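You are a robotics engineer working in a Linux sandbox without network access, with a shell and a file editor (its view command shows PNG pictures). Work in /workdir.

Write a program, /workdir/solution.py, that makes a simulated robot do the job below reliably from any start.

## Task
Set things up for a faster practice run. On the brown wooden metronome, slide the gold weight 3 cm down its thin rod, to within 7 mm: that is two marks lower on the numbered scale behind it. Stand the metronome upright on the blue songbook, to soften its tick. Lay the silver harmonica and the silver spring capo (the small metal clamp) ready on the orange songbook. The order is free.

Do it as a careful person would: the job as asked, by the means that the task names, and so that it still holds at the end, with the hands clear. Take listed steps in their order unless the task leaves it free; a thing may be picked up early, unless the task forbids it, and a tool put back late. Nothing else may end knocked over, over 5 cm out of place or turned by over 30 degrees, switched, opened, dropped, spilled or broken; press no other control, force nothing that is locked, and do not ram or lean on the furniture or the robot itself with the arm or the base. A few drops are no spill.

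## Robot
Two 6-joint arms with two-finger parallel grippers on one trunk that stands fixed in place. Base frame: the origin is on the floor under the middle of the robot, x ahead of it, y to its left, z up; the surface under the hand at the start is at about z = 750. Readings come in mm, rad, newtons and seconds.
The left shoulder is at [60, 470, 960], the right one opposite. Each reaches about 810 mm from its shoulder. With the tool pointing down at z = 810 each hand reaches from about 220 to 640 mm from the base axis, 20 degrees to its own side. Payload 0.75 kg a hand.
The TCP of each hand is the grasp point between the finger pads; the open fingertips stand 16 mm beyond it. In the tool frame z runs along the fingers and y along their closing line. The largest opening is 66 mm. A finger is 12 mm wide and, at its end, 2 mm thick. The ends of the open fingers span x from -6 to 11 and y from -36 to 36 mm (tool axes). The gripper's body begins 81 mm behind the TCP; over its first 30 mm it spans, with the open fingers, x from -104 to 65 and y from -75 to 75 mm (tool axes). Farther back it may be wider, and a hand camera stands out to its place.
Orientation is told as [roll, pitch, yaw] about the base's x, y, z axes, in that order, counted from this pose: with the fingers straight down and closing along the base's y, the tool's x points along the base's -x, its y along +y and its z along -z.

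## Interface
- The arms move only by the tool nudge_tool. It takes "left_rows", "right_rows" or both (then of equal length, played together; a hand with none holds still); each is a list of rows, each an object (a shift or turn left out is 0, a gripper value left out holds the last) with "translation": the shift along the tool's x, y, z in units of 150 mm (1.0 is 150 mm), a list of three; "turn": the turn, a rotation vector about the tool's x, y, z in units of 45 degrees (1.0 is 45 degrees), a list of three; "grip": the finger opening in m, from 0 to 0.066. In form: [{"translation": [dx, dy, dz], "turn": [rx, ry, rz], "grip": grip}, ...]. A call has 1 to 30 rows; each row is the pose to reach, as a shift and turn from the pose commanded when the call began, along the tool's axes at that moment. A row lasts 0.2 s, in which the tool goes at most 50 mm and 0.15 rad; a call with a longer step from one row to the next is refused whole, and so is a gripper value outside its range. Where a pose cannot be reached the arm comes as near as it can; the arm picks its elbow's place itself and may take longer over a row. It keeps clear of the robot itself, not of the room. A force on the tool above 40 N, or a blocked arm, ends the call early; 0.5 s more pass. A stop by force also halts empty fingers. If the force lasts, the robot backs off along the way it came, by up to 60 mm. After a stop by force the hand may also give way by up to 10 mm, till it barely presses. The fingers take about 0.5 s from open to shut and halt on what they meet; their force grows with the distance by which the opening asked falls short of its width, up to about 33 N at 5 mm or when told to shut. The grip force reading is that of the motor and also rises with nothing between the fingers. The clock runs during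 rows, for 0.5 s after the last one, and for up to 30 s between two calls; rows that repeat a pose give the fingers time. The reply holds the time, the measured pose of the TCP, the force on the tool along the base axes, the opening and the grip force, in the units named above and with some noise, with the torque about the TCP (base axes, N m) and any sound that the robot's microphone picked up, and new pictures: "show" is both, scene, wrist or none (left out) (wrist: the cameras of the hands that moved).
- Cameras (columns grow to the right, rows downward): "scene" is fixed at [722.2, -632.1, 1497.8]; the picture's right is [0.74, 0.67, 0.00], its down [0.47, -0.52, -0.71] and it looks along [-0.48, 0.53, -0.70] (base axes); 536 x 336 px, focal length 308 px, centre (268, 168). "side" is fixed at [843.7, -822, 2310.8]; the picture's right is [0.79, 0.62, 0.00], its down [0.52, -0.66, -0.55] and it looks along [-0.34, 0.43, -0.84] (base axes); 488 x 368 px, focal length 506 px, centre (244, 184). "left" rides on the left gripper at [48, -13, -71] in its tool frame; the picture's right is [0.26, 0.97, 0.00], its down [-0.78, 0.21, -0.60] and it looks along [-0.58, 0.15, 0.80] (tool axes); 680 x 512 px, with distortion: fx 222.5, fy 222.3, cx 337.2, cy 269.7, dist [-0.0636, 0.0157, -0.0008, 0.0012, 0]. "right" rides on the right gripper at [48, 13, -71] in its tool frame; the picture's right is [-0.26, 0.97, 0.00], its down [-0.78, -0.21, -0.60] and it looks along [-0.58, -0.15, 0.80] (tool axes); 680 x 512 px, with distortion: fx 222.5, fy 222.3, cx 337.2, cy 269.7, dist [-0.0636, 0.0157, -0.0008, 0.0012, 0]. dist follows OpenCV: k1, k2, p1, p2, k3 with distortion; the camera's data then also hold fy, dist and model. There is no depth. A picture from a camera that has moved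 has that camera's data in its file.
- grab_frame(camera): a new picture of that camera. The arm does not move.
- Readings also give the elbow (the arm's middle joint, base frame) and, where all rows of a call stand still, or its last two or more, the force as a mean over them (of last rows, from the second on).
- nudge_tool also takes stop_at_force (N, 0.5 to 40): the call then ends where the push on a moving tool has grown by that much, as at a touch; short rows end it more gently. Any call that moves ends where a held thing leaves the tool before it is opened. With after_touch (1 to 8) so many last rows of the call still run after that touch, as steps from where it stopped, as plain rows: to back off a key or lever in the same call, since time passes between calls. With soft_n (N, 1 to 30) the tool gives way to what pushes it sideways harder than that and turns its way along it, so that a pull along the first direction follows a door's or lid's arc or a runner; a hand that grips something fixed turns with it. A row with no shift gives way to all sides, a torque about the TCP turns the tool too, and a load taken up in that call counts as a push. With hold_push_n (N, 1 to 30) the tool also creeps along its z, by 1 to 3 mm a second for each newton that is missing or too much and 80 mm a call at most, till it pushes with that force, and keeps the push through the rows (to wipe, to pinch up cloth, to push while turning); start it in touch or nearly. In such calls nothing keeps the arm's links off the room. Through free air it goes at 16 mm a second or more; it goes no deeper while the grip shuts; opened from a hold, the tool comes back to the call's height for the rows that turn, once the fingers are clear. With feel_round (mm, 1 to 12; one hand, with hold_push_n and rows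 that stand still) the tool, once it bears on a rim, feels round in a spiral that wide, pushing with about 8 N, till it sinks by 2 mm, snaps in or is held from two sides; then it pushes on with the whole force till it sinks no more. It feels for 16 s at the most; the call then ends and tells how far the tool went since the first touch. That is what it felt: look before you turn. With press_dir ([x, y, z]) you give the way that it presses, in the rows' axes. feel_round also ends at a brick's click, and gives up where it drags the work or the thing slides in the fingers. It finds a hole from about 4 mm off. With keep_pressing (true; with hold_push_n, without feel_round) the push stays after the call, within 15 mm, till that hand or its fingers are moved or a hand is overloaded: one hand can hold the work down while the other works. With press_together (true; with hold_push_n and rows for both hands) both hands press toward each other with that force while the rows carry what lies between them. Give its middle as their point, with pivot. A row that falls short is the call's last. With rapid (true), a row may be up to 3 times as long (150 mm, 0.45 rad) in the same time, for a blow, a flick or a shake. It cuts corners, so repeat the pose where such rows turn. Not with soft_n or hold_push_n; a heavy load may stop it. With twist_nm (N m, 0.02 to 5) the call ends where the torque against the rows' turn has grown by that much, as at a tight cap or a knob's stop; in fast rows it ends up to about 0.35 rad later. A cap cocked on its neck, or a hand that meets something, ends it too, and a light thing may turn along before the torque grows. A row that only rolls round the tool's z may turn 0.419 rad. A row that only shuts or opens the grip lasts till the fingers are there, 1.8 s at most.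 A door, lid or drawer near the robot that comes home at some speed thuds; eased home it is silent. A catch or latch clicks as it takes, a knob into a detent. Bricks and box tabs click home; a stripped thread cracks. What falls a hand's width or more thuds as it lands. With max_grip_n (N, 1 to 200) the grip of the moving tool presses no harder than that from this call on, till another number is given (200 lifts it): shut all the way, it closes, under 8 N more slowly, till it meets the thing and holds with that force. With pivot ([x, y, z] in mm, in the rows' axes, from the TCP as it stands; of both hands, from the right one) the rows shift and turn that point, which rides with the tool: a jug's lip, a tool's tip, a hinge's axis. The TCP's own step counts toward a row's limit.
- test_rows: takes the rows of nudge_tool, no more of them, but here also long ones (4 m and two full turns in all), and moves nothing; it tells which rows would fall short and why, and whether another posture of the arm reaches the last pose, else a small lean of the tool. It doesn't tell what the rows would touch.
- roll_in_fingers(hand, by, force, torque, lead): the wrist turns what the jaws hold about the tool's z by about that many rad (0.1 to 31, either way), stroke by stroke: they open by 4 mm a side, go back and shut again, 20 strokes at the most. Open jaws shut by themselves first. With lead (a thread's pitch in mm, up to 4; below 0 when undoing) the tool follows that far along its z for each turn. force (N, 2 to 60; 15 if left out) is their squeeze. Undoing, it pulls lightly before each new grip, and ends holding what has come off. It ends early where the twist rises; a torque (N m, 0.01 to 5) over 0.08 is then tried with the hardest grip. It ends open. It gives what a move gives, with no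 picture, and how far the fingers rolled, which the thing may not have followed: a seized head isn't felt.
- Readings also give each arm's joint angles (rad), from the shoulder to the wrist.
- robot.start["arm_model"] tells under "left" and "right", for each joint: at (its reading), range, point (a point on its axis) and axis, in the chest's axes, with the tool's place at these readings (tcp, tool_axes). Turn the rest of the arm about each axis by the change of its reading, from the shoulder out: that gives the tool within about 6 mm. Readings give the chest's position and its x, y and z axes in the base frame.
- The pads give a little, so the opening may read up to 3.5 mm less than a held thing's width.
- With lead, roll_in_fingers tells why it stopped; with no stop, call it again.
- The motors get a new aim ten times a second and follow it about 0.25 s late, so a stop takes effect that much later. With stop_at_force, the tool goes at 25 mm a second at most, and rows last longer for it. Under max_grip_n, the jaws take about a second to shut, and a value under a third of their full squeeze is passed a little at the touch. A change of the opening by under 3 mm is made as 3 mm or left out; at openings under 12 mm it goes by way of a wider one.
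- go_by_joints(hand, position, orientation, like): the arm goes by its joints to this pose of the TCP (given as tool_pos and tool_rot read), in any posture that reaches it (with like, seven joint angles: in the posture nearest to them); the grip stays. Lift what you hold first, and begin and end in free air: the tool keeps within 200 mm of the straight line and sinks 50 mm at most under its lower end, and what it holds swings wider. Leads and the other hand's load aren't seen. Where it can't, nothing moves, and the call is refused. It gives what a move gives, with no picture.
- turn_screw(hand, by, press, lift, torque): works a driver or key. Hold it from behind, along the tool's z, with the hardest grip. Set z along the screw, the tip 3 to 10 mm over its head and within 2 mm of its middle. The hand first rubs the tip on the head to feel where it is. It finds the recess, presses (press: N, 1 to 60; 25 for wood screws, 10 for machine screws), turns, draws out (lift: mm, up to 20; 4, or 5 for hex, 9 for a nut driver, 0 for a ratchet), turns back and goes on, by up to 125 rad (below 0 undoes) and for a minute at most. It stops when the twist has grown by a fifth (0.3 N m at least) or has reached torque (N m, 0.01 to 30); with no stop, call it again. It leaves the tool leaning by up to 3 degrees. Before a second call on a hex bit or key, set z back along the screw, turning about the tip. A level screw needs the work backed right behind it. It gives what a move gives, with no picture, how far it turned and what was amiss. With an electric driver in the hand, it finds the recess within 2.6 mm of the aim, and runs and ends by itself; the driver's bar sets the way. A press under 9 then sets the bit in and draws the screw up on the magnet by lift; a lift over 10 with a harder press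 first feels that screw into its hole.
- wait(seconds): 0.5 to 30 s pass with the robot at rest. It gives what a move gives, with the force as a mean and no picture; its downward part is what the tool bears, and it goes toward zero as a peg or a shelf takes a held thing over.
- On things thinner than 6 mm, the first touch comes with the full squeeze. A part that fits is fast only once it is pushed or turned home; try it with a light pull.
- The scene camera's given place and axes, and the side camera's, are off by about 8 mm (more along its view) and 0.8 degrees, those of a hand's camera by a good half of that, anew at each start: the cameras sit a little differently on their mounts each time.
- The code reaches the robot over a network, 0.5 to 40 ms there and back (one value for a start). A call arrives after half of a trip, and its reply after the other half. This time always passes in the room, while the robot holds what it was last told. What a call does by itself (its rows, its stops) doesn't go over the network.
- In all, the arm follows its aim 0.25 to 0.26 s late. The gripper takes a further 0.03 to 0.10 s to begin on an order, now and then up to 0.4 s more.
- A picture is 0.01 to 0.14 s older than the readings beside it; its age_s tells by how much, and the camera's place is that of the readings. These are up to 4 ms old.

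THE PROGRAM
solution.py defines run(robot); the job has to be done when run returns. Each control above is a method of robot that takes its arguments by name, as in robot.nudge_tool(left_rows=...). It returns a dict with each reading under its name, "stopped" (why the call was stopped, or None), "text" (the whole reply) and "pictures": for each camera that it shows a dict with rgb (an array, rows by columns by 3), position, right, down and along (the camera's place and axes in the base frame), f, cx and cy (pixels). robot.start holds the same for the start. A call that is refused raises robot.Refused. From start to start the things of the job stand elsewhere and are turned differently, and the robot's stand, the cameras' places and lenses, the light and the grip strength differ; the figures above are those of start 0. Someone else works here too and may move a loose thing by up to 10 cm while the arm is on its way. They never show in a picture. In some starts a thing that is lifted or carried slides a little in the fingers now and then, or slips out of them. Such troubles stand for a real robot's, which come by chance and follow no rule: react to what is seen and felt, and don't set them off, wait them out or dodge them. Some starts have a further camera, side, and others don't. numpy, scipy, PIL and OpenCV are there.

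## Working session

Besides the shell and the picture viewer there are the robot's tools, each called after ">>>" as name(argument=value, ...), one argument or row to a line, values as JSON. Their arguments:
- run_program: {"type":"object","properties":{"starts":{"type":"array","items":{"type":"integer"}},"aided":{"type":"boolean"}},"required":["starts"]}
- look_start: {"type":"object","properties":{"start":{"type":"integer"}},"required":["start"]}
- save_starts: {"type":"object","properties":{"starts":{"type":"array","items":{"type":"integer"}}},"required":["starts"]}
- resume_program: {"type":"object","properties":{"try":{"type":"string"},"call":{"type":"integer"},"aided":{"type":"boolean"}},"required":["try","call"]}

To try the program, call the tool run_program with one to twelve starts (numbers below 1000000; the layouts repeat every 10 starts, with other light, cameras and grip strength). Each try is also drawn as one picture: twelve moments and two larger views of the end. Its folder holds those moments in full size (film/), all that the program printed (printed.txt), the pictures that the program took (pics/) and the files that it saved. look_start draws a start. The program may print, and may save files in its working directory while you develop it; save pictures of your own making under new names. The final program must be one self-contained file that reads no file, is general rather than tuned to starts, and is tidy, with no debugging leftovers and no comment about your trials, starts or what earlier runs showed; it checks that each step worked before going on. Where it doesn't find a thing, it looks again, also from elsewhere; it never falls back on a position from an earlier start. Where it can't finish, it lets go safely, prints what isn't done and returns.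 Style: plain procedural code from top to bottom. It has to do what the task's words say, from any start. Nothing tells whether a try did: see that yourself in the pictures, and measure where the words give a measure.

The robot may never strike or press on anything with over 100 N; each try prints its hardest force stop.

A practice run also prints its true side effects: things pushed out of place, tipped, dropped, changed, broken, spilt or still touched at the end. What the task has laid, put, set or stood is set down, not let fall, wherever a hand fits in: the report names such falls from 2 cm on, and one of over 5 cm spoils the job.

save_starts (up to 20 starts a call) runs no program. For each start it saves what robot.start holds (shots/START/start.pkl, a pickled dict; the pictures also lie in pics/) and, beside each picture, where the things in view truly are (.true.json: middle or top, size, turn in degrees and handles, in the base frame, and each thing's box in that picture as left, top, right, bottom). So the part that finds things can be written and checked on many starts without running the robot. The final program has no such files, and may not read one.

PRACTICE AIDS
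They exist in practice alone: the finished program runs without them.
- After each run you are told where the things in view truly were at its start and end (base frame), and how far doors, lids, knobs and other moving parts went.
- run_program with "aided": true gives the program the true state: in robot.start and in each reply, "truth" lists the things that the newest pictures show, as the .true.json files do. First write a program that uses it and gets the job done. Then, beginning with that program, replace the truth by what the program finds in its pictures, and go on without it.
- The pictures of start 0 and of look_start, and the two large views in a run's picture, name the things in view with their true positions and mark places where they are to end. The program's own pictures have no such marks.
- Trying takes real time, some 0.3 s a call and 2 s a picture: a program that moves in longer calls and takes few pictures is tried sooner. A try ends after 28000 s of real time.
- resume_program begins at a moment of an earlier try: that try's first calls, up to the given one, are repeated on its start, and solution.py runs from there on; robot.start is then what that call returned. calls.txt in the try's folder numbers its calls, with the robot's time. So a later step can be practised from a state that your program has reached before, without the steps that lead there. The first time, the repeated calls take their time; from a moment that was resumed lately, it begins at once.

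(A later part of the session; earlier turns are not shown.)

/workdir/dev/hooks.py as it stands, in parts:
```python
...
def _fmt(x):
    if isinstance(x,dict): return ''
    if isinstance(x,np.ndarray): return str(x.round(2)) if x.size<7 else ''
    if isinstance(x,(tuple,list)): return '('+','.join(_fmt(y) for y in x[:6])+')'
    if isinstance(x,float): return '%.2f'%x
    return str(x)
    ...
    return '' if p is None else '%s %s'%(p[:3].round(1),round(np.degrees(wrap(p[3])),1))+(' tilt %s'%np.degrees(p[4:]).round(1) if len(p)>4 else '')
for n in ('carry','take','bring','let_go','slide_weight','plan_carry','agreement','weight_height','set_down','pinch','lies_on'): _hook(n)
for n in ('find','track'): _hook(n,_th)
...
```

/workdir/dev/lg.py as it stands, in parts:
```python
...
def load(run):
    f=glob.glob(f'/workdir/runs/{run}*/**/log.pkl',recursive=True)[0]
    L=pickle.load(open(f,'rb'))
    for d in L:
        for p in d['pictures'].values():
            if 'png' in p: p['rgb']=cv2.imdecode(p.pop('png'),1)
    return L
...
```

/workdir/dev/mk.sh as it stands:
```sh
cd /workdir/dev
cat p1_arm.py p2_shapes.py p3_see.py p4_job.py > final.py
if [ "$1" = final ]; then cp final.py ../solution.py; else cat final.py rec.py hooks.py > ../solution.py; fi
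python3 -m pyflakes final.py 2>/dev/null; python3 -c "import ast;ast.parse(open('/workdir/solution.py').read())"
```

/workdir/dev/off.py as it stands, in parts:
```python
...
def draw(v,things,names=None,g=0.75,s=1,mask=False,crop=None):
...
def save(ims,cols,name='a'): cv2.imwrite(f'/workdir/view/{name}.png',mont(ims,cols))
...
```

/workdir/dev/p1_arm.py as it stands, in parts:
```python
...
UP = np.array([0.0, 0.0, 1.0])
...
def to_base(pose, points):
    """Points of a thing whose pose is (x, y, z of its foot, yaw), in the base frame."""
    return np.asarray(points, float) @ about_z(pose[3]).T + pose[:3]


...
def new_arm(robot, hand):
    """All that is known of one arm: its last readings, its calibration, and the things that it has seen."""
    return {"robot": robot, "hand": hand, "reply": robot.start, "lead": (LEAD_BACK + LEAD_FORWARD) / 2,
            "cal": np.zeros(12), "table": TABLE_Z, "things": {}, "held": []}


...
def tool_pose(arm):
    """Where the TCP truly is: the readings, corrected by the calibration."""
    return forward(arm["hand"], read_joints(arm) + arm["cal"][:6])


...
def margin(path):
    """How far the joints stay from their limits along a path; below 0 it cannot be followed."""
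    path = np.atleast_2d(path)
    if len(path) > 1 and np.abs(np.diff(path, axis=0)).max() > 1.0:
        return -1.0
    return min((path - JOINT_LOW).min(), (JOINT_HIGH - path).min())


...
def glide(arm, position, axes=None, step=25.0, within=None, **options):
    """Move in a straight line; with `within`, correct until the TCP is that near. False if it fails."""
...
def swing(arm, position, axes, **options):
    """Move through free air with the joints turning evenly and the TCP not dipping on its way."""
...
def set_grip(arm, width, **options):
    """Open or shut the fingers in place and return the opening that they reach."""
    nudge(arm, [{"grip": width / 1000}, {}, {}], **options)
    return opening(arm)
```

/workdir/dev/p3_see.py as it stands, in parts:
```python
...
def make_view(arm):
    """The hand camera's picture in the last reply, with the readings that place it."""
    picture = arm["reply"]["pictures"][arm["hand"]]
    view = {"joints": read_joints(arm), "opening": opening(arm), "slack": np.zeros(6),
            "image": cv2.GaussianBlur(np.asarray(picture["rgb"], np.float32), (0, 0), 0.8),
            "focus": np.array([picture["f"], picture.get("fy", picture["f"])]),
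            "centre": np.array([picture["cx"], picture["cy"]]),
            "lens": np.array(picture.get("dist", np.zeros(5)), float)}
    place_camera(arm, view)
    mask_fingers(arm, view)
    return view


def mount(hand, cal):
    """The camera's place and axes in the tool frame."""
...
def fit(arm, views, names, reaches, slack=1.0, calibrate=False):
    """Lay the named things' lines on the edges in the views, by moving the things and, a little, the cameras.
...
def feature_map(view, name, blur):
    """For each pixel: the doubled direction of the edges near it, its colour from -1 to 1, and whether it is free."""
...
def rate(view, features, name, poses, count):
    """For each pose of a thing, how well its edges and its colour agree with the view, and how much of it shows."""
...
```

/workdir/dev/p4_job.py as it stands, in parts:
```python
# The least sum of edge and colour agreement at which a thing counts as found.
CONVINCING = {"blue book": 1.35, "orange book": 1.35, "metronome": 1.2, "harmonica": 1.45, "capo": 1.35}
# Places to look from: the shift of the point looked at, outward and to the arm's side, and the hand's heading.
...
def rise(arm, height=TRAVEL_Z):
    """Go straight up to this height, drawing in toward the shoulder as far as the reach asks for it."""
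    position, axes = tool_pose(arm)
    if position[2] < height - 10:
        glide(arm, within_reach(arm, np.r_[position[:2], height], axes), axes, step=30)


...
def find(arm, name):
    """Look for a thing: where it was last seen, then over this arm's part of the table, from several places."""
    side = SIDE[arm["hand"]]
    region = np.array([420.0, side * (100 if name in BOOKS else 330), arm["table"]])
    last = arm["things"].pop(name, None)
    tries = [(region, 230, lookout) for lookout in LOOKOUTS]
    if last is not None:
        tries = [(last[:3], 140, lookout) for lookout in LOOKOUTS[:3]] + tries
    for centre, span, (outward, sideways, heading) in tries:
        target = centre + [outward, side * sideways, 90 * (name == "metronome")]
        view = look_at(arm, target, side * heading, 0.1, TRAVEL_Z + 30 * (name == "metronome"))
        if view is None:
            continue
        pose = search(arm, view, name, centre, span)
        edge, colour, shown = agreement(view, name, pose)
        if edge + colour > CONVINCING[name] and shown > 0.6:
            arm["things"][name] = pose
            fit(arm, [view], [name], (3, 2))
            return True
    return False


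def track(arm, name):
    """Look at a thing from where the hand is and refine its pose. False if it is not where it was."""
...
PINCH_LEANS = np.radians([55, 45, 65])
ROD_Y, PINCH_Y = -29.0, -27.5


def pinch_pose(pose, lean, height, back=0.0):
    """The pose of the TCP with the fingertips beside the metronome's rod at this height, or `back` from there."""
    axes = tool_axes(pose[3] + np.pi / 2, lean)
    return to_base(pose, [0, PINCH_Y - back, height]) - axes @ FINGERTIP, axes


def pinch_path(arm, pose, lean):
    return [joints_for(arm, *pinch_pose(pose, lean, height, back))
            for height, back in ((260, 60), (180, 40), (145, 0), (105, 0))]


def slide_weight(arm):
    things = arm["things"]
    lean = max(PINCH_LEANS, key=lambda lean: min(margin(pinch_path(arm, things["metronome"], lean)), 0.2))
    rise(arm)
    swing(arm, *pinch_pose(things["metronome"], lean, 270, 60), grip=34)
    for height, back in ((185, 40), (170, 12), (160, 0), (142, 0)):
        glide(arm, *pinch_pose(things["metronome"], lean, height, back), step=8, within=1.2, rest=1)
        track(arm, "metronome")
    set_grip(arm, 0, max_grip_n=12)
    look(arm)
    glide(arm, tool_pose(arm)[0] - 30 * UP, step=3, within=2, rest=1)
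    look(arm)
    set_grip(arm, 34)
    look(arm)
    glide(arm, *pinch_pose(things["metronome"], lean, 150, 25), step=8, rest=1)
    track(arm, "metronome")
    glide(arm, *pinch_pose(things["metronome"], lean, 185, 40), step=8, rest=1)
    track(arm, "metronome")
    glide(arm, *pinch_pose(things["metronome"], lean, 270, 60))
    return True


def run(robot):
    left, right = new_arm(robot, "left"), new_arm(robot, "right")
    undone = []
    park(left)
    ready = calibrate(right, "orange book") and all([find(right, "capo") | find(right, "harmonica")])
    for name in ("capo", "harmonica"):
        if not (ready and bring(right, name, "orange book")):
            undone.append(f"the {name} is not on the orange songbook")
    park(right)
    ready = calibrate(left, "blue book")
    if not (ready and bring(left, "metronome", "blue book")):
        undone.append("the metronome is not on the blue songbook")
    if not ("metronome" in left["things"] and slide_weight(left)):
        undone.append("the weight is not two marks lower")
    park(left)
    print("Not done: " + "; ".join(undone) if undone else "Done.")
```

View /workdir/view/a.png

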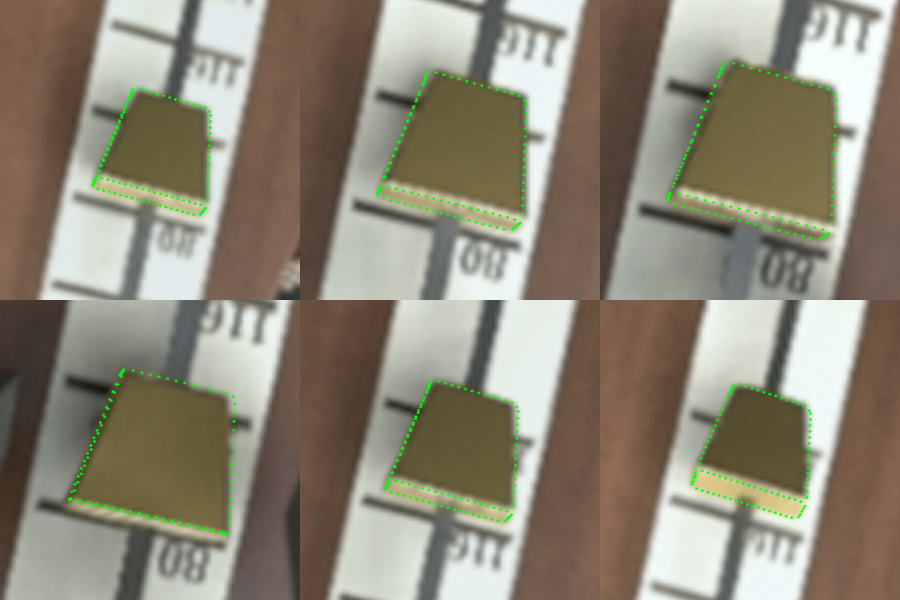

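```bash
cd /workdir/dev; python3 - <<'E'
s=open('p4_job.py').read()
a=s.index('def slide_weight(arm):'); b=s.index('def run(robot):')
s=s[:a]+'''def find_weight(arm):
    """Look at the metronome's front. The middle of the weight in the metronome's frame, or None."""
    view = track(arm, "metronome")
    if view is None:
        return None
    pose = arm["things"]["metronome"]
    own = np.mgrid[-14:14.1:0.5, ROD_Y:ROD_Y + 1, 85:175:0.5].reshape(3, -1).T
    poses = np.c_[to_base(pose, own), np.full(len(own), pose[3])]
    edge, colour, _ = rate(view, feature_map(view, "weight", 1), "weight", poses, 100)
    best = np.argmax(edge + 0.7 * colour)
    return own[best] if edge[best] + colour[best] > CONVINCING["weight"] else None


def reach_weight(arm, lean, weight):
    """Bring the open fingers to both sides of the weight, looking at it on the way. False if that fails."""
    for above, back in ((27, 12), (17, 0), (-1, 0)):
        pose = pinch_pose(arm["things"]["metronome"], lean, weight[2] + above, back, weight[0])
        if not glide(arm, *pose, step=8, within=1.2, rest=1):
            return False
        weight = find_weight(arm)
        if weight is None:
            return False
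    return True


def slide_weight(arm):
    """Pinch the weight and slide it until it is seen to stand the asked way below where it was first seen."""
    things, goal = arm["things"], None
    lean = max(PINCH_LEANS, key=lambda lean: min(margin(pinch_path(arm, things["metronome"], lean)), 0.2))
    rise(arm)
    swing(arm, *pinch_pose(things["metronome"], lean, 270, 60), grip=34)
    for _ in range(5):
        glide(arm, *pinch_pose(things["metronome"], lean, 185, 40), step=8, rest=1)
        weight = find_weight(arm)
        if weight is None:
            break
        goal = weight[2] - SLIDE if goal is None else goal
        if abs(weight[2] - goal) < 3:
            break
        if reach_weight(arm, lean, weight) and abs(set_grip(arm, 0, max_grip_n=12) - 17) < 4:
            glide(arm, tool_pose(arm)[0] + (goal - weight[2]) * UP, step=3, within=2, rest=1)
        set_grip(arm, 34)
        glide(arm, *pinch_pose(things["metronome"], lean, 150, 25), step=8, rest=1)
    glide(arm, *pinch_pose(things["metronome"], lean, 270, 60))
    return weight is not None and abs(weight[2] - goal) < 5


'''+s[b:]
s=s.replace('''def pinch_pose(pose, lean, height, back=0.0):''','''def pinch_pose(pose, lean, height, back=0.0, aside=0.0):''')
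s=s.replace('[0, PINCH_Y - back, height]','[aside, PINCH_Y - back, height]')
s=s.replace('ROD_Y, PINCH_Y = -29.0, -27.5','ROD_Y, PINCH_Y = -29.0, -27.5\nSLIDE = 30.0')
s=s.replace('"capo": 1.35}','"capo": 1.35, "weight": 0.9}')
s=s.replace('''< 12:
        return True
    arm["things"][name] = before
    return False''','''< 12:
        return view
    arm["things"][name] = before
    return None''')
open('p4_job.py','w').write(s)
s=open('hooks.py').read()
s=s.replace("'weight_height'","'find_weight','reach_weight'")
s=s.replace("if isinstance(x,dict): return ''","if isinstance(x,dict): return 'ok'")
open('hooks.py','w').write(s)
E
sh mk.sh
```

```text
(no output)
```

>>> run_program(
  starts=[1,2,3,4,5,6,7,8,9],
  aided=true,
)

```text
start 1: the program ran to its end; ended at 318 s after 153 calls; force stops 0; side effects: none; picture: runs/009_start1/film.png
truly, at the start (base frame, mm): harmonica middle [471.0, -329.0, 760.0], turned 64.0 degrees; songbook middle [403.0, -155.0, 756.0], turned 94.0 degrees; metronome weight middle [357.0, 247.0, 893.0], slid to -0.0 (shut -45.0, open 15.0); metronome middle [386.0, 251.0, 861.0], turned -81.0 degrees; songbook middle [450.0, 80.0, 756.0], turned -90.0 degrees; ukulele capo middle [353.0, -376.0, 755.0], turned -65.0 degrees; capo lever middle [370.0, -398.0, 755.0], turned to 0.0 degrees (shut 0.0, open -24.0); metronome winding key middle [405.0, 184.0, 800.0], turned to 0.0 degrees (shut 0.0, open 2880.0); metronome pendulum middle [357.0, 247.0, 779.0], turned to -0.0 degrees (shut -32.0, open 32.0); spruce ukulele a string middle [673.0, -97.0, 816.0], slid to 0.0 (shut 0.0, open 3.0); spruce ukulele e string middle [684.0, -97.0, 816.0], slid to 0.0 (shut 0.0, open 3.0); spruce ukulele a string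 tuning peg middle [648.0, -327.0, 774.0], turned to 0.0 degrees (shut 0.0, open 360.0); spruce ukulele c string middle [695.0, -97.0, 816.0], slid to 0.0 (shut 0.0, open 3.0); spruce ukulele g string middle [706.0, -97.0, 816.0], slid to 0.0 (shut 0.0, open 3.0); spruce ukulele e string tuning peg middle [648.0, -361.0, 765.0], turned to 0.0 degrees (shut 0.0, open 360.0); spruce ukulele middle [690.0, -89.0, 787.0], turned 180.0 degrees
truly, at the end (base frame, mm): harmonica middle [353.0, -160.0, 772.0], turned 94.0 degrees; songbook middle [403.0, -155.0, 756.0], turned 94.0 degrees; metronome weight middle [421.0, 78.0, 874.0], slid to -30.5 (shut -45.0, open 15.0); metronome middle [451.0, 79.0, 873.0], turned -90.0 degrees; songbook middle [450.0, 80.0, 756.0], turned -90.0 degrees; ukulele capo middle [453.0, -131.0, 767.0], turned -93.0 degrees; instrument cleaner spray trigger middle [694.0, 560.0, 930.0], turned to -0.0 degrees (shut 0.0, open 20.0); capo lever middle [458.0, -159.0, 767.0], turned to 0.0 degrees (shut 0.0, open -24.0)
truly, parts that move: metronome weight slides from -45 (shut) to 15 (open) mm: -0 at the start, -30.5 to -0 on the way, -30.5 at the end; capo lever turns from 0 (shut) to -24 (open) degrees: 0 at the start, 0 to 0 on the way, 0 at the end; metronome winding key turns from 0 (shut) to 2880 (open) degrees: 0 at the start, 0 to 0 on the way, 0 at the end; metronome pendulum turns from -32 (shut) to 32 (open) degrees: -0 at the start, -0.7 to 0.3 on the way, 0.1 at the end; spruce ukulele a string slides from 0 (shut) to 3 (open) mm: 0 at the start, 0 to 0 on the way, 0 at the end; spruce ukulele e string slides from 0 (shut) to 3 (open) mm: 0 at the start, 0 to 0 on the way, 0 at the end; spruce ukulele a string tuning peg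 turns from 0 (shut) to 360 (open) degrees: 0 at the start, 0 to 0 on the way, 0 at the end; spruce ukulele c string slides from 0 (shut) to 3 (open) mm: 0 at the start, 0 to 0 on the way, 0 at the end
Done.

start 2: the program ran to its end; ended at 402 s after 215 calls; force stops 1, the hardest at 40 N; side effects: none; picture: runs/009_start2/film.png
truly, at the start (base frame, mm): harmonica middle [543.0, -265.0, 760.0], turned -127.0 degrees; songbook middle [455.0, -120.0, 756.0], turned 87.0 degrees; metronome middle [457.0, 391.0, 861.0], turned 99.0 degrees; songbook middle [502.0, 129.0, 756.0], turned 101.0 degrees; ukulele capo middle [384.0, -279.0, 755.0], turned 101.0 degrees; capo lever middle [372.0, -253.0, 755.0], turned to 0.0 degrees (shut 0.0, open -24.0); metronome winding key middle [438.0, 459.0, 800.0], turned to 0.0 degrees (shut 0.0, open 2880.0); spruce ukulele a string middle [723.0, -97.0, 816.0], slid to 0.0 (shut 0.0, open 3.0); spruce ukulele e string middle [734.0, -97.0, 816.0], slid to 0.0 (shut 0.0, open 3.0); spruce ukulele c string middle [745.0, -97.0, 816.0], slid to 0.0 (shut 0.0, open 3.0); instrument cleaner spray trigger middle [744.0, 560.0, 930.0], turned to -0.0 degrees (shut 0.0, open 20.0)
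truly, at the end (base frame, mm): harmonica middle [512.0, -119.0, 772.0], turned -92.0 degrees; songbook middle [458.0, -119.0, 756.0], turned 87.0 degrees; metronome middle [457.0, 391.0, 861.0], turned 99.0 degrees; songbook middle [502.0, 129.0, 756.0], turned 101.0 degrees; ukulele capo middle [409.0, -129.0, 767.0], turned 85.0 degrees; metronome winding key middle [438.0, 459.0, 800.0], turned to 0.0 degrees (shut 0.0, open 2880.0); metronome pendulum middle [486.0, 396.0, 779.0], turned to -0.0 degrees (shut -32.0, open 32.0)
truly, parts that move: capo lever turns from 0 (shut) to -24 (open) degrees: 0 at the start, 0 to 0 on the way, 0 at the end; metronome winding key turns from 0 (shut) to 2880 (open) degrees: 0 at the start, 0 to 0 on the way, 0 at the end; spruce ukulele a string slides from 0 (shut) to 3 (open) mm: 0 at the start, 0 to 0 on the way, 0 at the end; spruce ukulele e string slides from 0 (shut) to 3 (open) mm: 0 at the start, 0 to 0 on the way, 0 at the end; spruce ukulele c string slides from 0 (shut) to 3 (open) mm: 0 at the start, 0 to 0 on the way, 0 at the end; instrument cleaner spray trigger turns from 0 (shut) to 20 (open) degrees: -0 at the start, -0 to -0 on the way, -0 at the end; spruce ukulele g string slides from 0 (shut) to 3 (open) mm: 0 at the start, 0 to 0 on the way, 0 at the end; spruce ukulele a string tuning peg turns from 0 (shut) to 360 (open) degrees: 0 at the start, 0 to 0 on the way, 0 at the end
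Not done: the metronome is not on the blue songbook; the weight is not two marks lower

start 3: the program ran to its end; ended at 325 s after 156 calls; force stops 0; side effects: none; picture: runs/009_start3/film.png
truly, at the start (base frame, mm): harmonica middle [395.0, -390.0, 760.0], turned 94.0 degrees; songbook middle [356.0, -142.0, 756.0], turned -99.0 degrees; metronome weight middle [358.0, 307.0, 893.0], slid to -0.0 (shut -45.0, open 15.0); metronome middle [330.0, 299.0, 861.0], turned 106.0 degrees; songbook middle [384.0, 42.0, 756.0], turned -91.0 degrees; ukulele capo middle [304.0, -424.0, 755.0], turned 54.0 degrees; spruce ukulele a string middle [623.0, -147.0, 816.0], slid to 0.0 (shut 0.0, open 3.0); metronome pendulum middle [358.0, 307.0, 779.0], turned to -0.0 degrees (shut -32.0, open 32.0); capo lever middle [314.0, -398.0, 755.0], turned to 0.0 degrees (shut 0.0, open -24.0); spruce ukulele e string middle [634.0, -147.0, 816.0], slid to 0.0 (shut 0.0, open 3.0); spruce ukulele c string middle [645.0, -147.0, 816.0], slid to 0.0 (shut 0.0, open 3.0); metronome winding key middle [303.0, 364.0, 800.0], turned to 0.0 degrees (shut 0.0, open 2880.0); spruce ukulele g string middle [656.0, -147.0, 816.0], slid to 0.0 (shut 0.0, open 3.0); spruce ukulele a string tuning peg middle [598.0, -377.0, 774.0], turned to 0.0 degrees (shut 0.0, open 360.0); spruce ukulele middle [640.0, -139.0, 787.0], turned 180.0 degrees; spruce ukulele e string tuning peg middle [598.0, -411.0, 765.0], turned to 0.0 degrees (shut 0.0, open 360.0)
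truly, at the end (base frame, mm): harmonica middle [308.0, -135.0, 772.0], turned 83.0 degrees; songbook middle [358.0, -142.0, 756.0], turned -99.0 degrees; metronome weight middle [386.0, 68.0, 876.0], slid to -28.5 (shut -45.0, open 15.0); metronome middle [385.0, 39.0, 873.0], turned 179.0 degrees; songbook middle [384.0, 42.0, 756.0], turned -91.0 degrees; ukulele capo middle [401.0, -166.0, 767.0], turned 77.0 degrees; spruce ukulele a string tuning peg middle [598.0, -377.0, 774.0], turned to 0.0 degrees (shut 0.0, open 360.0); spruce ukulele e string tuning peg middle [598.0, -411.0, 765.0], turned to 0.0 degrees (shut 0.0, open 360.0); capo lever middle [401.0, -138.0, 767.0], turned to 0.0 degrees (shut 0.0, open -24.0)
truly, parts that move: metronome weight slides from -45 (shut) to 15 (open) mm: -0 at the start, -28.5 to -0 on the way, -28.5 at the end; spruce ukulele a string slides from 0 (shut) to 3 (open) mm: 0 at the start, 0 to 0 on the way, 0 at the end; metronome pendulum turns from -32 (shut) to 32 (open) degrees: -0 at the start, -0.5 to 0.5 on the way, -0.1 at the end; capo lever turns from 0 (shut) to -24 (open) degrees: 0 at the start, 0 to 0 on the way, 0 at the end; spruce ukulele e string slides from 0 (shut) to 3 (open) mm: 0 at the start, 0 to 0 on the way, 0 at the end; spruce ukulele c string slides from 0 (shut) to 3 (open) mm: 0 at the start, 0 to 0 on the way, 0 at the end; metronome winding key turns from 0 (shut) to 2880 (open) degrees: 0 at the start, 0 to 0 on the way, -0 at the end; spruce ukulele g string slides from 0 (shut) to 3 (open) mm: 0 at the start, 0 to 0 on the way, 0 at the end
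Done.

start 4: the program ran to its end; ended at 376 s after 188 calls; force stops 0; side effects: none; picture: runs/009_start4/film.png
truly, at the start (base frame, mm): harmonica middle [450.0, -316.0, 760.0], turned 41.0 degrees; songbook middle [404.0, -139.0, 756.0], turned 91.0 degrees; metronome weight middle [334.0, 259.0, 893.0], slid to -0.0 (shut -45.0, open 15.0); metronome middle [363.0, 262.0, 861.0], turned -85.0 degrees; songbook middle [331.0, 77.0, 756.0], turned 87.0 degrees; ukulele capo middle [307.0, -337.0, 755.0], turned -150.0 degrees; metronome winding key middle [377.0, 193.0, 800.0], turned to 0.0 degrees (shut 0.0, open 2880.0); metronome pendulum middle [334.0, 259.0, 779.0], turned to -0.0 degrees (shut -32.0, open 32.0); capo lever middle [287.0, -356.0, 755.0], turned to 0.0 degrees (shut 0.0, open -24.0); spruce ukulele a string middle [623.0, -97.0, 816.0], slid to 0.0 (shut 0.0, open 3.0); spruce ukulele e string middle [634.0, -97.0, 816.0], slid to 0.0 (shut 0.0, open 3.0); spruce ukulele c string middle [645.0, -97.0, 816.0], slid to 0.0 (shut 0.0, open 3.0); spruce ukulele middle [640.0, -89.0, 787.0], turned 180.0 degrees; spruce ukulele g string middle [656.0, -97.0, 816.0], slid to 0.0 (shut 0.0, open 3.0); spruce ukulele a string tuning peg middle [598.0, -327.0, 774.0], turned to 0.0 degrees (shut 0.0, open 360.0); spruce ukulele e string tuning peg middle [598.0, -361.0, 765.0], turned to 0.0 degrees (shut 0.0, open 360.0)
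truly, at the end (base frame, mm): harmonica middle [456.0, -137.0, 772.0], turned 91.0 degrees; songbook middle [406.0, -139.0, 756.0], turned 91.0 degrees; metronome weight middle [302.0, 79.0, 875.0], slid to -29.4 (shut -45.0, open 15.0); metronome middle [331.0, 77.0, 873.0], turned -93.0 degrees; songbook middle [331.0, 77.0, 756.0], turned 87.0 degrees; ukulele capo middle [359.0, -125.0, 767.0], turned -90.0 degrees; instrument cleaner spray trigger middle [644.0, 560.0, 930.0], turned to -0.0 degrees (shut 0.0, open 20.0); instrument cleaner spray middle [650.0, 530.0, 862.0], turned -78.0 degrees; capo lever middle [365.0, -153.0, 767.0], turned to 0.0 degrees (shut 0.0, open -24.0); spruce ukulele e string tuning peg middle [598.0, -361.0, 765.0], turned to 0.0 degrees (shut 0.0, open 360.0); spruce ukulele a string tuning peg middle [598.0, -327.0, 774.0], turned to 0.0 degrees (shut 0.0, open 360.0)
truly, parts that move: metronome weight slides from -45 (shut) to 15 (open) mm: -0 at the start, -29.4 to -0 on the way, -29.4 at the end; metronome winding key turns from 0 (shut) to 2880 (open) degrees: 0 at the start, 0 to 0 on the way, 0 at the end; metronome pendulum turns from -32 (shut) to 32 (open) degrees: -0 at the start, -0.8 to 1.2 on the way, -0.8 at the end; capo lever turns from 0 (shut) to -24 (open) degrees: 0 at the start, 0 to 0 on the way, 0 at the end; spruce ukulele a string slides from 0 (shut) to 3 (open) mm: 0 at the start, 0 to 0 on the way, 0 at the end; spruce ukulele e string slides from 0 (shut) to 3 (open) mm: 0 at the start, 0 to 0 on the way, 0 at the end; spruce ukulele c string slides from 0 (shut) to 3 (open) mm: 0 at the start, 0 to 0 on the way, 0 at the end; spruce ukulele g string slides from 0 (shut) to 3 (open) mm: 0 at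 the start, 0 to 0 on the way, 0 at the end
Done.

start 5: the program ran to its end; ended at 383 s after 194 calls; force stops 0; side effects: none; picture: runs/009_start5/film.png
truly, at the start (base frame, mm): harmonica middle [448.0, -348.0, 760.0], turned -160.0 degrees; songbook middle [390.0, -76.0, 756.0], turned -105.0 degrees; metronome weight middle [477.0, 408.0, 893.0], slid to -0.0 (shut -45.0, open 15.0); metronome middle [506.0, 409.0, 861.0], turned -88.0 degrees; songbook middle [406.0, 114.0, 756.0], turned 90.0 degrees; ukulele capo middle [417.0, -249.0, 755.0], turned 37.0 degrees; metronome winding key middle [517.0, 339.0, 800.0], turned to 0.0 degrees (shut 0.0, open 2880.0); metronome pendulum middle [477.0, 408.0, 779.0], turned to -0.0 degrees (shut -32.0, open 32.0); capo lever middle [435.0, -228.0, 755.0], turned to 0.0 degrees (shut 0.0, open -24.0); instrument cleaner spray middle [700.0, 580.0, 862.0], turned -78.0 degrees
truly, at the end (base frame, mm): harmonica middle [344.0, -60.0, 772.0], turned -104.0 degrees; songbook middle [392.0, -76.0, 756.0], turned -104.0 degrees; metronome weight middle [480.0, 404.0, 864.0], slid to -28.4 (shut -45.0, open 15.0); metronome middle [509.0, 407.0, 861.0], turned -86.0 degrees; songbook middle [406.0, 114.0, 756.0], turned 90.0 degrees; ukulele capo middle [432.0, -105.0, 767.0], turned 74.0 degrees; metronome pendulum middle [480.0, 406.0, 779.0], turned to 1.1 degrees (shut -32.0, open 32.0)
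truly, parts that move: metronome weight slides from -45 (shut) to 15 (open) mm: -0 at the start, -28.4 to -0 on the way, -28.4 at the end; metronome winding key turns from 0 (shut) to 2880 (open) degrees: 0 at the start, 0 to 0 on the way, 0 at the end; metronome pendulum turns from -32 (shut) to 32 (open) degrees: -0 at the start, -3.7 to 2.9 on the way, 1.1 at the end; capo lever turns from 0 (shut) to -24 (open) degrees: 0 at the start, 0 to 0 on the way, 0 at the end; spruce ukulele a string slides from 0 (shut) to 3 (open) mm: 0 at the start, 0 to 0 on the way, 0 at the end; spruce ukulele e string slides from 0 (shut) to 3 (open) mm: 0 at the start, 0 to 0 on the way, 0 at the end; spruce ukulele c string slides from 0 (shut) to 3 (open) mm: 0 at the start, 0 to 0 on the way, 0 at the end; spruce ukulele g string slides from 0 (shut) to 3 (open) mm: 0 at the start, 0 to 0 on the way, 0 at the end
Not done: the metronome is not on the blue songbook

start 6: the program ran to its end; ended at 306 s after 151 calls; force stops 0; side effects: none; picture: runs/009_start6/film.png
truly, at the start (base frame, mm): harmonica middle [474.0, -321.0, 760.0], turned -60.0 degrees; songbook middle [355.0, -156.0, 756.0], turned -95.0 degrees; metronome middle [475.0, 277.0, 861.0], turned -90.0 degrees; songbook middle [411.0, 63.0, 756.0], turned 98.0 degrees; ukulele capo middle [336.0, -420.0, 755.0], turned 39.0 degrees; metronome winding key middle [483.0, 207.0, 800.0], turned to 0.0 degrees (shut 0.0, open 2880.0); spruce ukulele a string middle [623.0, -147.0, 816.0], slid to 0.0 (shut 0.0, open 3.0); spruce ukulele e string middle [634.0, -147.0, 816.0], slid to 0.0 (shut 0.0, open 3.0); capo lever middle [353.0, -398.0, 755.0], turned to 0.0 degrees (shut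 0.0, open -24.0); spruce ukulele c string middle [645.0, -147.0, 816.0], slid to 0.0 (shut 0.0, open 3.0); spruce ukulele g string middle [656.0, -147.0, 816.0], slid to 0.0 (shut 0.0, open 3.0); spruce ukulele middle [640.0, -139.0, 787.0], turned 180.0 degrees; spruce ukulele a string tuning peg middle [598.0, -377.0, 774.0], turned to 0.0 degrees (shut 0.0, open 360.0)
truly, at the end (base frame, mm): harmonica middle [305.0, -152.0, 772.0], turned -96.0 degrees; songbook middle [355.0, -157.0, 756.0], turned -95.0 degrees; metronome weight middle [380.0, 60.0, 876.0], slid to -29.0 (shut -45.0, open 15.0); metronome middle [409.0, 64.0, 873.0], turned -82.0 degrees; songbook middle [411.0, 63.0, 756.0], turned 98.0 degrees; ukulele capo middle [402.0, -182.0, 767.0], turned 78.0 degrees; instrument cleaner spray trigger middle [644.0, 510.0, 930.0], turned to -0.0 degrees (shut 0.0, open 20.0); spruce ukulele a string tuning peg middle [598.0, -377.0, 774.0], turned to 0.0 degrees (shut 0.0, open 360.0); spruce ukulele e string tuning peg middle [598.0, -411.0, 765.0], turned to 0.0 degrees (shut 0.0, open 360.0); instrument cleaner spray middle [650.0, 480.0, 862.0], turned -78.0 degrees; capo lever middle [401.0, -154.0, 767.0], turned to 0.0 degrees (shut 0.0, open -24.0)
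truly, parts that move: metronome winding key turns from 0 (shut) to 2880 (open) degrees: 0 at the start, 0 to 0 on the way, 0 at the end; spruce ukulele a string slides from 0 (shut) to 3 (open) mm: 0 at the start, 0 to 0 on the way, 0 at the end; spruce ukulele e string slides from 0 (shut) to 3 (open) mm: 0 at the start, 0 to 0 on the way, 0 at the end; capo lever turns from 0 (shut) to -24 (open) degrees: 0 at the start, 0 to 0 on the way, 0 at the end; spruce ukulele c string slides from 0 (shut) to 3 (open) mm: 0 at the start, 0 to 0 on the way, 0 at the end; spruce ukulele g string slides from 0 (shut) to 3 (open) mm: 0 at the start, 0 to 0 on the way, 0 at the end; spruce ukulele a string tuning peg turns from 0 (shut) to 360 (open) degrees: 0 at the start, 0 to 0 on the way, 0 at the end; instrument cleaner spray trigger turns from 0 (shut) to 20 (open) degrees: -0 at the start, -0 to -0 on the way, -0 at the end
Done.

start 7: the program ran to its end; ended at 323 s after 160 calls; force stops 0; side effects: none; picture: runs/009_start7/film.png
truly, at the start (base frame, mm): harmonica middle [364.0, -372.0, 760.0], turned 38.0 degrees; songbook middle [440.0, -120.0, 756.0], turned -90.0 degrees; metronome weight middle [426.0, 314.0, 893.0], slid to -0.0 (shut -45.0, open 15.0); metronome middle [451.0, 299.0, 861.0], turned -121.0 degrees; songbook middle [397.0, 87.0, 756.0], turned 115.0 degrees; ukulele capo middle [346.0, -270.0, 755.0], turned -80.0 degrees; metronome winding key middle [423.0, 235.0, 800.0], turned to 0.0 degrees (shut 0.0, open 2880.0); metronome pendulum middle [427.0, 314.0, 779.0], turned to -0.0 degrees (shut -32.0, open 32.0); capo lever middle [357.0, -296.0, 755.0], turned to 0.0 degrees (shut 0.0, open -24.0)
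truly, at the end (base frame, mm): harmonica middle [496.0, -118.0, 772.0], turned 89.0 degrees; songbook middle [447.0, -120.0, 756.0], turned -90.0 degrees; metronome weight middle [373.0, 75.0, 874.0], slid to -30.8 (shut -45.0, open 15.0); metronome middle [399.0, 88.0, 873.0], turned -64.0 degrees; songbook middle [397.0, 87.0, 756.0], turned 115.0 degrees; ukulele capo middle [397.0, -103.0, 767.0], turned -93.0 degrees; instrument cleaner spray trigger middle [694.0, 560.0, 930.0], turned to -0.0 degrees (shut 0.0, open 20.0); capo lever middle [403.0, -131.0, 767.0], turned to 0.0 degrees (shut 0.0, open -24.0)
truly, parts that move: metronome weight slides from -45 (shut) to 15 (open) mm: -0 at the start, -30.8 to -0 on the way, -30.8 at the end; metronome winding key turns from 0 (shut) to 2880 (open) degrees: 0 at the start, 0 to 0 on the way, 0 at the end; metronome pendulum turns from -32 (shut) to 32 (open) degrees: -0 at the start, -0.8 to 0.3 on the way, 0.2 at the end; capo lever turns from 0 (shut) to -24 (open) degrees: 0 at the start, 0 to 0 on the way, 0 at the end; instrument cleaner spray trigger turns from 0 (shut) to 20 (open) degrees: -0 at the start, -0 to -0 on the way, -0 at the end; spruce ukulele a string slides from 0 (shut) to 3 (open) mm: 0 at the start, 0 to 0 on the way, 0 at the end; spruce ukulele e string slides from 0 (shut) to 3 (open) mm: 0 at the start, 0 to 0 on the way, 0 at the end; spruce ukulele c string slides from 0 (shut) to 3 (open) mm: 0 at the start, 0 to 0 on the way, 0 at the end
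Done.

start 8: the program ran to its end; ended at 360 s after 182 calls; force stops 0; side effects: none; picture: runs/009_start8/film.png
truly, at the start (base frame, mm): harmonica middle [445.0, -248.0, 760.0], turned 112.0 degrees; songbook middle [351.0, -100.0, 756.0], turned 88.0 degrees; metronome weight middle [326.0, 367.0, 893.0], slid to -0.0 (shut -45.0, open 15.0); metronome middle [355.0, 366.0, 861.0], turned -91.0 degrees; songbook middle [352.0, 108.0, 756.0], turned -80.0 degrees; ukulele capo middle [321.0, -281.0, 755.0], turned -78.0 degrees; metronome winding key middle [362.0, 296.0, 800.0], turned to 0.0 degrees (shut 0.0, open 2880.0); metronome pendulum middle [326.0, 367.0, 779.0], turned to -0.0 degrees (shut -32.0, open 32.0); capo lever middle [334.0, -307.0, 755.0], turned to 0.0 degrees (shut 0.0, open -24.0); spruce ukulele a string middle [623.0, -47.0, 816.0], slid to 0.0 (shut 0.0, open 3.0); spruce ukulele e string middle [634.0, -47.0, 816.0], slid to 0.0 (shut 0.0, open 3.0); spruce ukulele c string middle [645.0, -47.0, 816.0], slid to 0.0 (shut 0.0, open 3.0); spruce ukulele g string middle [656.0, -47.0, 816.0], slid to 0.0 (shut 0.0, open 3.0); spruce ukulele a string tuning peg middle [598.0, -277.0, 774.0], turned to 0.0 degrees (shut 0.0, open 360.0); spruce ukulele middle [640.0, -39.0, 787.0], turned 180.0 degrees; spruce ukulele e string tuning peg middle [598.0, -311.0, 765.0], turned to 0.0 degrees (shut 0.0, open 360.0)
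truly, at the end (base frame, mm): harmonica middle [403.0, -100.0, 772.0], turned 87.0 degrees; songbook middle [351.0, -100.0, 756.0], turned 88.0 degrees; metronome weight middle [338.0, 369.0, 862.0], slid to -30.3 (shut -45.0, open 15.0); metronome middle [367.0, 367.0, 861.0], turned -94.0 degrees; songbook middle [352.0, 108.0, 756.0], turned -80.0 degrees; ukulele capo middle [305.0, -82.0, 767.0], turned -94.0 degrees; metronome pendulum middle [338.0, 369.0, 779.0], turned to -0.0 degrees (shut -32.0, open 32.0); metronome winding key middle [370.0, 296.0, 800.0], turned to 0.0 degrees (shut 0.0, open 2880.0); instrument cleaner spray middle [650.0, 580.0, 862.0], turned -78.0 degrees; spruce ukulele e string tuning peg middle [598.0, -311.0, 765.0], turned to 0.0 degrees (shut 0.0, open 360.0)
truly, parts that move: metronome weight slides from -45 (shut) to 15 (open) mm: -0 at the start, -32.6 to -0 on the way, -30.3 at the end; metronome winding key turns from 0 (shut) to 2880 (open) degrees: 0 at the start, 0 to 0 on the way, 0 at the end; metronome pendulum turns from -32 (shut) to 32 (open) degrees: -0 at the start, -0.1 to 0.7 on the way, -0 at the end; capo lever turns from 0 (shut) to -24 (open) degrees: 0 at the start, 0 to 0 on the way, 0 at the end; spruce ukulele a string slides from 0 (shut) to 3 (open) mm: 0 at the start, 0 to 0 on the way, 0 at the end; spruce ukulele e string slides from 0 (shut) to 3 (open) mm: 0 at the start, 0 to 0 on the way, 0 at the end; spruce ukulele c string slides from 0 (shut) to 3 (open) mm: 0 at the start, 0 to 0 on the way, 0 at the end; spruce ukulele g string slides from 0 (shut) to 3 (open) mm: 0 at the start, 0 to 0 on the way, 0 at the end
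Not done: the metronome is not on the blue songbook

start 9: the program ran to its end; ended at 320 s after 161 calls; force stops 0; side effects: none; picture: runs/009_start9/film.png
truly, at the start (base frame, mm): harmonica middle [401.0, -328.0, 760.0], turned 89.0 degrees; songbook middle [466.0, -142.0, 756.0], turned 4.0 degrees; metronome weight middle [369.0, 336.0, 893.0], slid to -0.0 (shut -45.0, open 15.0); metronome middle [397.0, 328.0, 861.0], turned -106.0 degrees; songbook middle [464.0, 69.0, 756.0], turned -83.0 degrees; ukulele capo middle [331.0, -356.0, 755.0], turned -77.0 degrees; metronome winding key middle [386.0, 258.0, 800.0], turned to 0.0 degrees (shut 0.0, open 2880.0); metronome pendulum middle [369.0, 336.0, 779.0], turned to -0.0 degrees (shut -32.0, open 32.0); capo lever middle [343.0, -382.0, 755.0], turned to 0.0 degrees (shut 0.0, open -24.0); spruce ukulele a string middle [673.0, -97.0, 816.0], slid to 0.0 (shut 0.0, open 3.0); spruce ukulele e string middle [684.0, -97.0, 816.0], slid to 0.0 (shut 0.0, open 3.0); spruce ukulele c string middle [695.0, -97.0, 816.0], slid to 0.0 (shut 0.0, open 3.0); spruce ukulele g string middle [706.0, -97.0, 816.0], slid to 0.0 (shut 0.0, open 3.0); spruce ukulele a string tuning peg middle [648.0, -327.0, 774.0], turned to 0.0 degrees (shut 0.0, open 360.0); spruce ukulele middle [690.0, -89.0, 787.0], turned 180.0 degrees
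truly, at the end (base frame, mm): harmonica middle [461.0, -92.0, 772.0], turned 4.0 degrees; songbook middle [466.0, -142.0, 756.0], turned 4.0 degrees; metronome weight middle [453.0, 97.0, 874.0], slid to -30.8 (shut -45.0, open 15.0); metronome middle [463.0, 69.0, 873.0], turned -161.0 degrees; songbook middle [464.0, 69.0, 756.0], turned -83.0 degrees; ukulele capo middle [454.0, -189.0, 767.0], turned 2.0 degrees; capo lever middle [481.0, -181.0, 767.0], turned to 0.0 degrees (shut 0.0, open -24.0)
truly, parts that move: metronome weight slides from -45 (shut) to 15 (open) mm: -0 at the start, -30.8 to -0 on the way, -30.8 at the end; metronome winding key turns from 0 (shut) to 2880 (open) degrees: 0 at the start, 0 to 0 on the way, 0 at the end; metronome pendulum turns from -32 (shut) to 32 (open) degrees: -0 at the start, -0.2 to 0.6 on the way, -0.1 at the end; capo lever turns from 0 (shut) to -24 (open) degrees: 0 at the start, 0 to 0 on the way, 0 at the end; spruce ukulele a string slides from 0 (shut) to 3 (open) mm: 0 at the start, 0 to 0 on the way, 0 at the end; spruce ukulele e string slides from 0 (shut) to 3 (open) mm: 0 at the start, 0 to 0 on the way, 0 at the end; spruce ukulele c string slides from 0 (shut) to 3 (open) mm: 0 at the start, 0 to 0 on the way, 0 at the end; spruce ukulele g string slides from 0 (shut) to 3 (open) mm: 0 at the start, 0 to 0 on the way, 0 at the end
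Done.
```

```bash
cd /workdir/runs; for s in 2 5 8; do echo == $s; sed -n '/calibrate blue/,/slide_weight/p' 009_start$s/dev.txt | awk '/bring/{f=1} f' | grep -v -e 'swing  -> True' | cut -c1-130 | head -34; grep STOP 009_start$s/dev.txt | cut -c1-200; done
```

```text
== 2
[131] bring metronome blue book -> False 
 [131] find blue book -> True [498.5 120.6 750.2] 99.9
  [134] agreement blue book -> (1.00,0.91,1.00) 
 [134] find metronome -> True [457.1 383.4 750.2] 98.2
  [134] glide  -> True to [ 476.  147. 1060.] err [ 1.5 -0.7 -0.4] F [-2.1, 1.2, -8.9] 
  [137] agreement metronome -> (0.56,0.94,0.95) 
 [137] lies_on metronome blue book -> False 
 [137] carry metronome blue book -> True 
  [137] plan_carry metronome blue book -> ((4.71,-0.21),[498.46 120.56 761.86   3.31]) 
  [137] take metronome -> False 
   [138] track metronome -> ok [456.7 383.4 750.2] 98.4
    [139] agreement metronome -> (0.46,0.71,1.00) 
   [139] glide  -> True to [464. 385. 989.] err [0.1 0.5 0. ] F [-12.4, 3.5, -0.7] 
   [141] track metronome -> None [456.7 383.4 750.2] 98.4
    [142] agreement metronome -> (0.44,0.69,1.00) 
  [142] let_go metronome -> None 
   [142] set_grip 66 -> 65.90 0.0
   [143] glide  -> True to [ 465.  385. 1059.] err [ 0.6 -3.3 -1.7] F [-13.5, 2.0, -9.7] 
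 [144] find blue book -> True [498.2 120.6 750.2] 100.0
  [146] agreement blue book -> (1.03,0.95,0.99) 
 [146] find metronome -> True [457.2 382.7 750.2] 98.7
  [146] glide  -> True to [ 474.  140. 1060.] err [ 1.  -1.4 -3.8] F [-5.5, 4.6, -8.0] 
  [149] agreement metronome -> (0.73,0.91,1.00) 
 [149] lies_on metronome blue book -> False 
 [149] carry metronome blue book -> True 
  [149] plan_carry metronome blue book -> ((4.71,-0.21),[498.15 120.61 761.86   3.32]) 
  [149] take metronome -> False 
   [150] track metronome -> ok [456.7 383.2 750.2] 98.3
    [151] agreement metronome -> (0.47,0.70,1.00) 
   [151] glide  -> True to [464. 384. 989.] err [-0.2  1.7 -1.6] F [-9.5, 2.0, -1.6] 
   [153] track metronome -> None [456.7 383.2 750.2] 98.3
    [154] agreement metronome -> (0.43,0.69,0.99) 
  [154] let_go metronome -> None 
   [154] set_grip 66 -> 65.90 0.0
STOP 43 take capo stopped in row 1 (right hand): the force on the tool passed its limit at 40 N (the readings are from after the stop); the commanded pose is now the measured one: time: 90.7 left_tool
== 5
[102] bring metronome blue book -> False 
 [102] find blue book -> True [416.7 121.8 750. ] 90.4
  [105] agreement blue book -> (1.02,0.96,0.89) 
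 [105] find metronome -> True [512.  418.2 750. ] -87.2
  [105] glide  -> True to [ 393.  137. 1060.] err [-0.1  0.8  1.4] F [-9.6, 7.0, -9.4] 
  [108] agreement metronome -> (0.60,0.91,0.74) 
 [108] lies_on metronome blue book -> False 
 [108] carry metronome blue book -> True 
  [108] plan_carry metronome blue book -> ((1.57,0.00),[416.74 121.82 761.73   4.72]) 
  [108] take metronome -> False 
   [109] track metronome -> None [512.  418.2 750. ] -87.2
    [110] agreement metronome -> (0.41,0.66,1.00) 
  [110] let_go metronome -> None 
   [110] set_grip 66 -> 66.00 0.1
   [111] glide  -> True to [ 515.  419. 1089.] err [-0.6  1.3  1.8] F [-22.0, 1.6, -13.0] 
 [112] find blue book -> True [417.1 122.  750. ] 90.4
  [114] agreement blue book -> (1.07,0.96,0.90) 
 [114] find metronome -> True [511.7 419.7 750. ] -86.9
  [114] glide  -> True to [ 393.  136. 1060.] err [-1.1  1.1 -1.3] F [-12.5, 14.0, -10.6] 
  [117] agreement metronome -> (0.49,0.72,1.00) 
 [117] lies_on metronome blue book -> False 
 [117] carry metronome blue book -> True 
  [117] plan_carry metronome blue book -> ((1.57,0.00),[417.06 121.96 761.73   4.72]) 
  [117] take metronome -> False 
   [118] track metronome -> ok [511.8 419.5 750. ] -87.0
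    [119] agreement metronome -> (0.46,0.66,1.00) 
   [119] glide  -> True to [514. 420. 989.] err [-0.9  0.8 -1.5] F [-4.4, 0.1, -0.6] 
   [121] track metronome -> None [511.8 419.5 750. ] -87.0
    [122] agreement metronome -> (0.42,0.50,1.00) 
  [122] let_go metronome -> None 
   [122] set_grip 66 -> 66.00 0.1
   [123] glide  -> True to [ 514.  421. 1058.] err [-0.8  1.2 -2.3] F [-17.5, 1.1, -10.9] 
 [124] find blue book -> True [416.8 122.2 750. ] 90.4
  [126] agreement blue book -> (1.05,0.95,0.89) 
== 8
[100] bring metronome blue book -> False 
 [100] find blue book -> True [362.2 109.5 749. ] 99.4
  [103] agreement blue book -> (1.03,1.02,0.94) 
 [103] find metronome -> True [364.1 369.5 749. ] -92.0
  [103] glide  -> True to [ 342.  122. 1060.] err [ 0.4  1.8 -2.3] F [-3.9, 4.4, -8.9] 
  [106] agreement metronome -> (0.55,0.78,1.00) 
 [106] lies_on metronome blue book -> False 
 [106] carry metronome blue book -> True 
  [106] plan_carry metronome blue book -> ((1.57,0.00),[362.22 109.53 760.73   4.88]) 
  [106] take metronome -> False 
   [107] track metronome -> None [364.1 369.5 749. ] -92.0
    [108] agreement metronome -> (0.41,0.50,1.00) 
  [108] let_go metronome -> None 
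   [108] set_grip 66 -> 66.00 0.1
   [109] glide  -> True to [ 365.  370. 1080.] err [-1.8  2.3  0.4] F [0.1, -0.3, -9.0] 
 [110] find blue book -> True [362.  110.2 749. ] 99.3
  [112] agreement blue book -> (1.05,0.98,0.97) 
 [112] find metronome -> True [362.3 370.1 749. ] -91.3
  [112] glide  -> True to [ 342.  122. 1060.] err [-0.1  0.1 -0.7] F [-11.2, 15.9, -9.4] 
  [115] agreement metronome -> (0.59,0.82,1.00) 
 [115] lies_on metronome blue book -> False 
 [115] carry metronome blue book -> True 
  [115] plan_carry metronome blue book -> ((1.57,0.00),[361.99 110.16 760.73   4.88]) 
  [115] take metronome -> False 
   [116] track metronome -> None [362.3 370.1 749. ] -91.3
    [117] agreement metronome -> (0.41,0.49,1.00) 
  [117] let_go metronome -> None 
   [117] set_grip 66 -> 66.00 0.1
   [118] glide  -> True to [ 364.  372. 1080.] err [ 1.2 -0.  -1.5] F [-0.5, 0.4, -9.7] 
 [119] find blue book -> True [362.1 110.1 749. ] 99.4
  [121] agreement blue book -> (1.01,1.00,0.94) 
 [121] find metronome -> True [363.1 369.7 749. ] -91.9
  [121] glide  -> True to [ 344.  123. 1060.] err [-0.1 -0.1 -1.5] F [-11.1, 15.3, -9.5] 
  [124] agreement metronome -> (0.57,0.86,1.00) 
```

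```bash
cd /workdir/dev; grep -B12 -A12 -m1 "^ *\[4[23]\] glide" ../runs/009_start2/dev.txt | cut -c1-170; cat >> off.py <<'E'
def states(run):
    L=load(run); S=pickle.load(open(glob.glob(f'/workdir/runs/{run}*/state.pkl')[0],'rb')); return L,S
def view_at(L,S,i):
    s=[s for s in S if s[0]>=i][0]; _,hand,cal,table,things,held=s
    arm=new_arm(types.SimpleNamespace(start=L[0]),hand); arm.update(reply=L[i],cal=cal.copy(),table=table,things={n:p.copy() for n,p in things.items()},held=held)
    v=make_view(arm); v['rgb']=L[i]['pictures'][hand]['rgb']; v['tag']=str(i); return arm,v
E
cat > t14.py <<'E'
from off import *
ims=[]
for run,I in (('009_start2',(139,142)),('009_start5',(110,122)),('009_start8',(108,117))):
    L,S=states(run)
    for i in I:
        arm,v=view_at(L,S,i); fit(arm,[v],['metronome'],(9,6,4,3,2))
        ims.append(draw(v,arm['things'],['metronome'],s=2,crop=450))
save(ims,3)
E
python3 t14.py
```

```text
  [32] plan_carry capo orange book -> ((0,0.00),[ 391.66 -107.31  761.29    1.52]) 
  [32] take capo -> True 
   [32] swing  -> True 
   [33] track capo -> ok [ 368.3 -258.1  749.6] 101.5
    [34] agreement capo -> (0.81,1.00,1.00) 
   [34] glide  -> True to [ 370. -277.  795.] err [-0.5  0.1 -1.9] F [-3.9, -4.8, -4.6] 
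   [36] track capo -> ok [ 368.1 -257.2  749.6] 101.2
    [37] agreement capo -> (0.76,0.96,0.91) 
   [37] glide  -> True to [ 369. -276.  767.] err [0.6 1.1 2.1] F [-3.0, 0.4, 30.1] 
   [41] track capo -> ok [ 368.6 -257.   749.6] 100.9
    [42] agreement capo -> (0.75,0.84,0.89) 
   [42] set_grip 0 -> 30.10 0.1stopped in row 1 (right hand): the force on the tool passed its limit at 40 N (the readings are from after the stop); the commanded pose is
  [43] glide  -> True to [ 370. -275.  801.] err [-0.2  0.2  2.3] F [-0.7, -0.5, -1.4] 
  [47] track orange book -> ok [ 458.6 -118.3  749.6] 87.0
   [48] agreement orange book -> (0.60,0.77,0.59) 
  [48] glide  -> True to [ 388. -126.  793.] err [-1.7 -0.8 -0.4] F [2.9, 2.2, 5.5] 
  [49] glide  -> True to [ 388. -126.  777.] err [ 0.1 -0.7  3.9] F [-9.9, -9.2, 12.6] 
  [50] let_go capo -> None 
   [50] set_grip 44 -> 44.00 0.0
   [51] glide  -> True to [ 388. -126.  852.] err [ -0.5   0.1 -13.6] F [-1.1, -0.2, -8.3] 
 [52] find orange book -> True [ 461.1 -118.5  749.6] 87.1
  [52] glide  -> True to [ 388. -126. 1030.] err [ 1.5 -1.5  3.9] F [-4.7, -3.6, -6.4] 
  [53] swing  -> True 
  [55] agreement orange book -> (1.02,0.95,1.00) 
 [55] find capo -> True [ 373.1 -257.3  749.6] 99.4
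```

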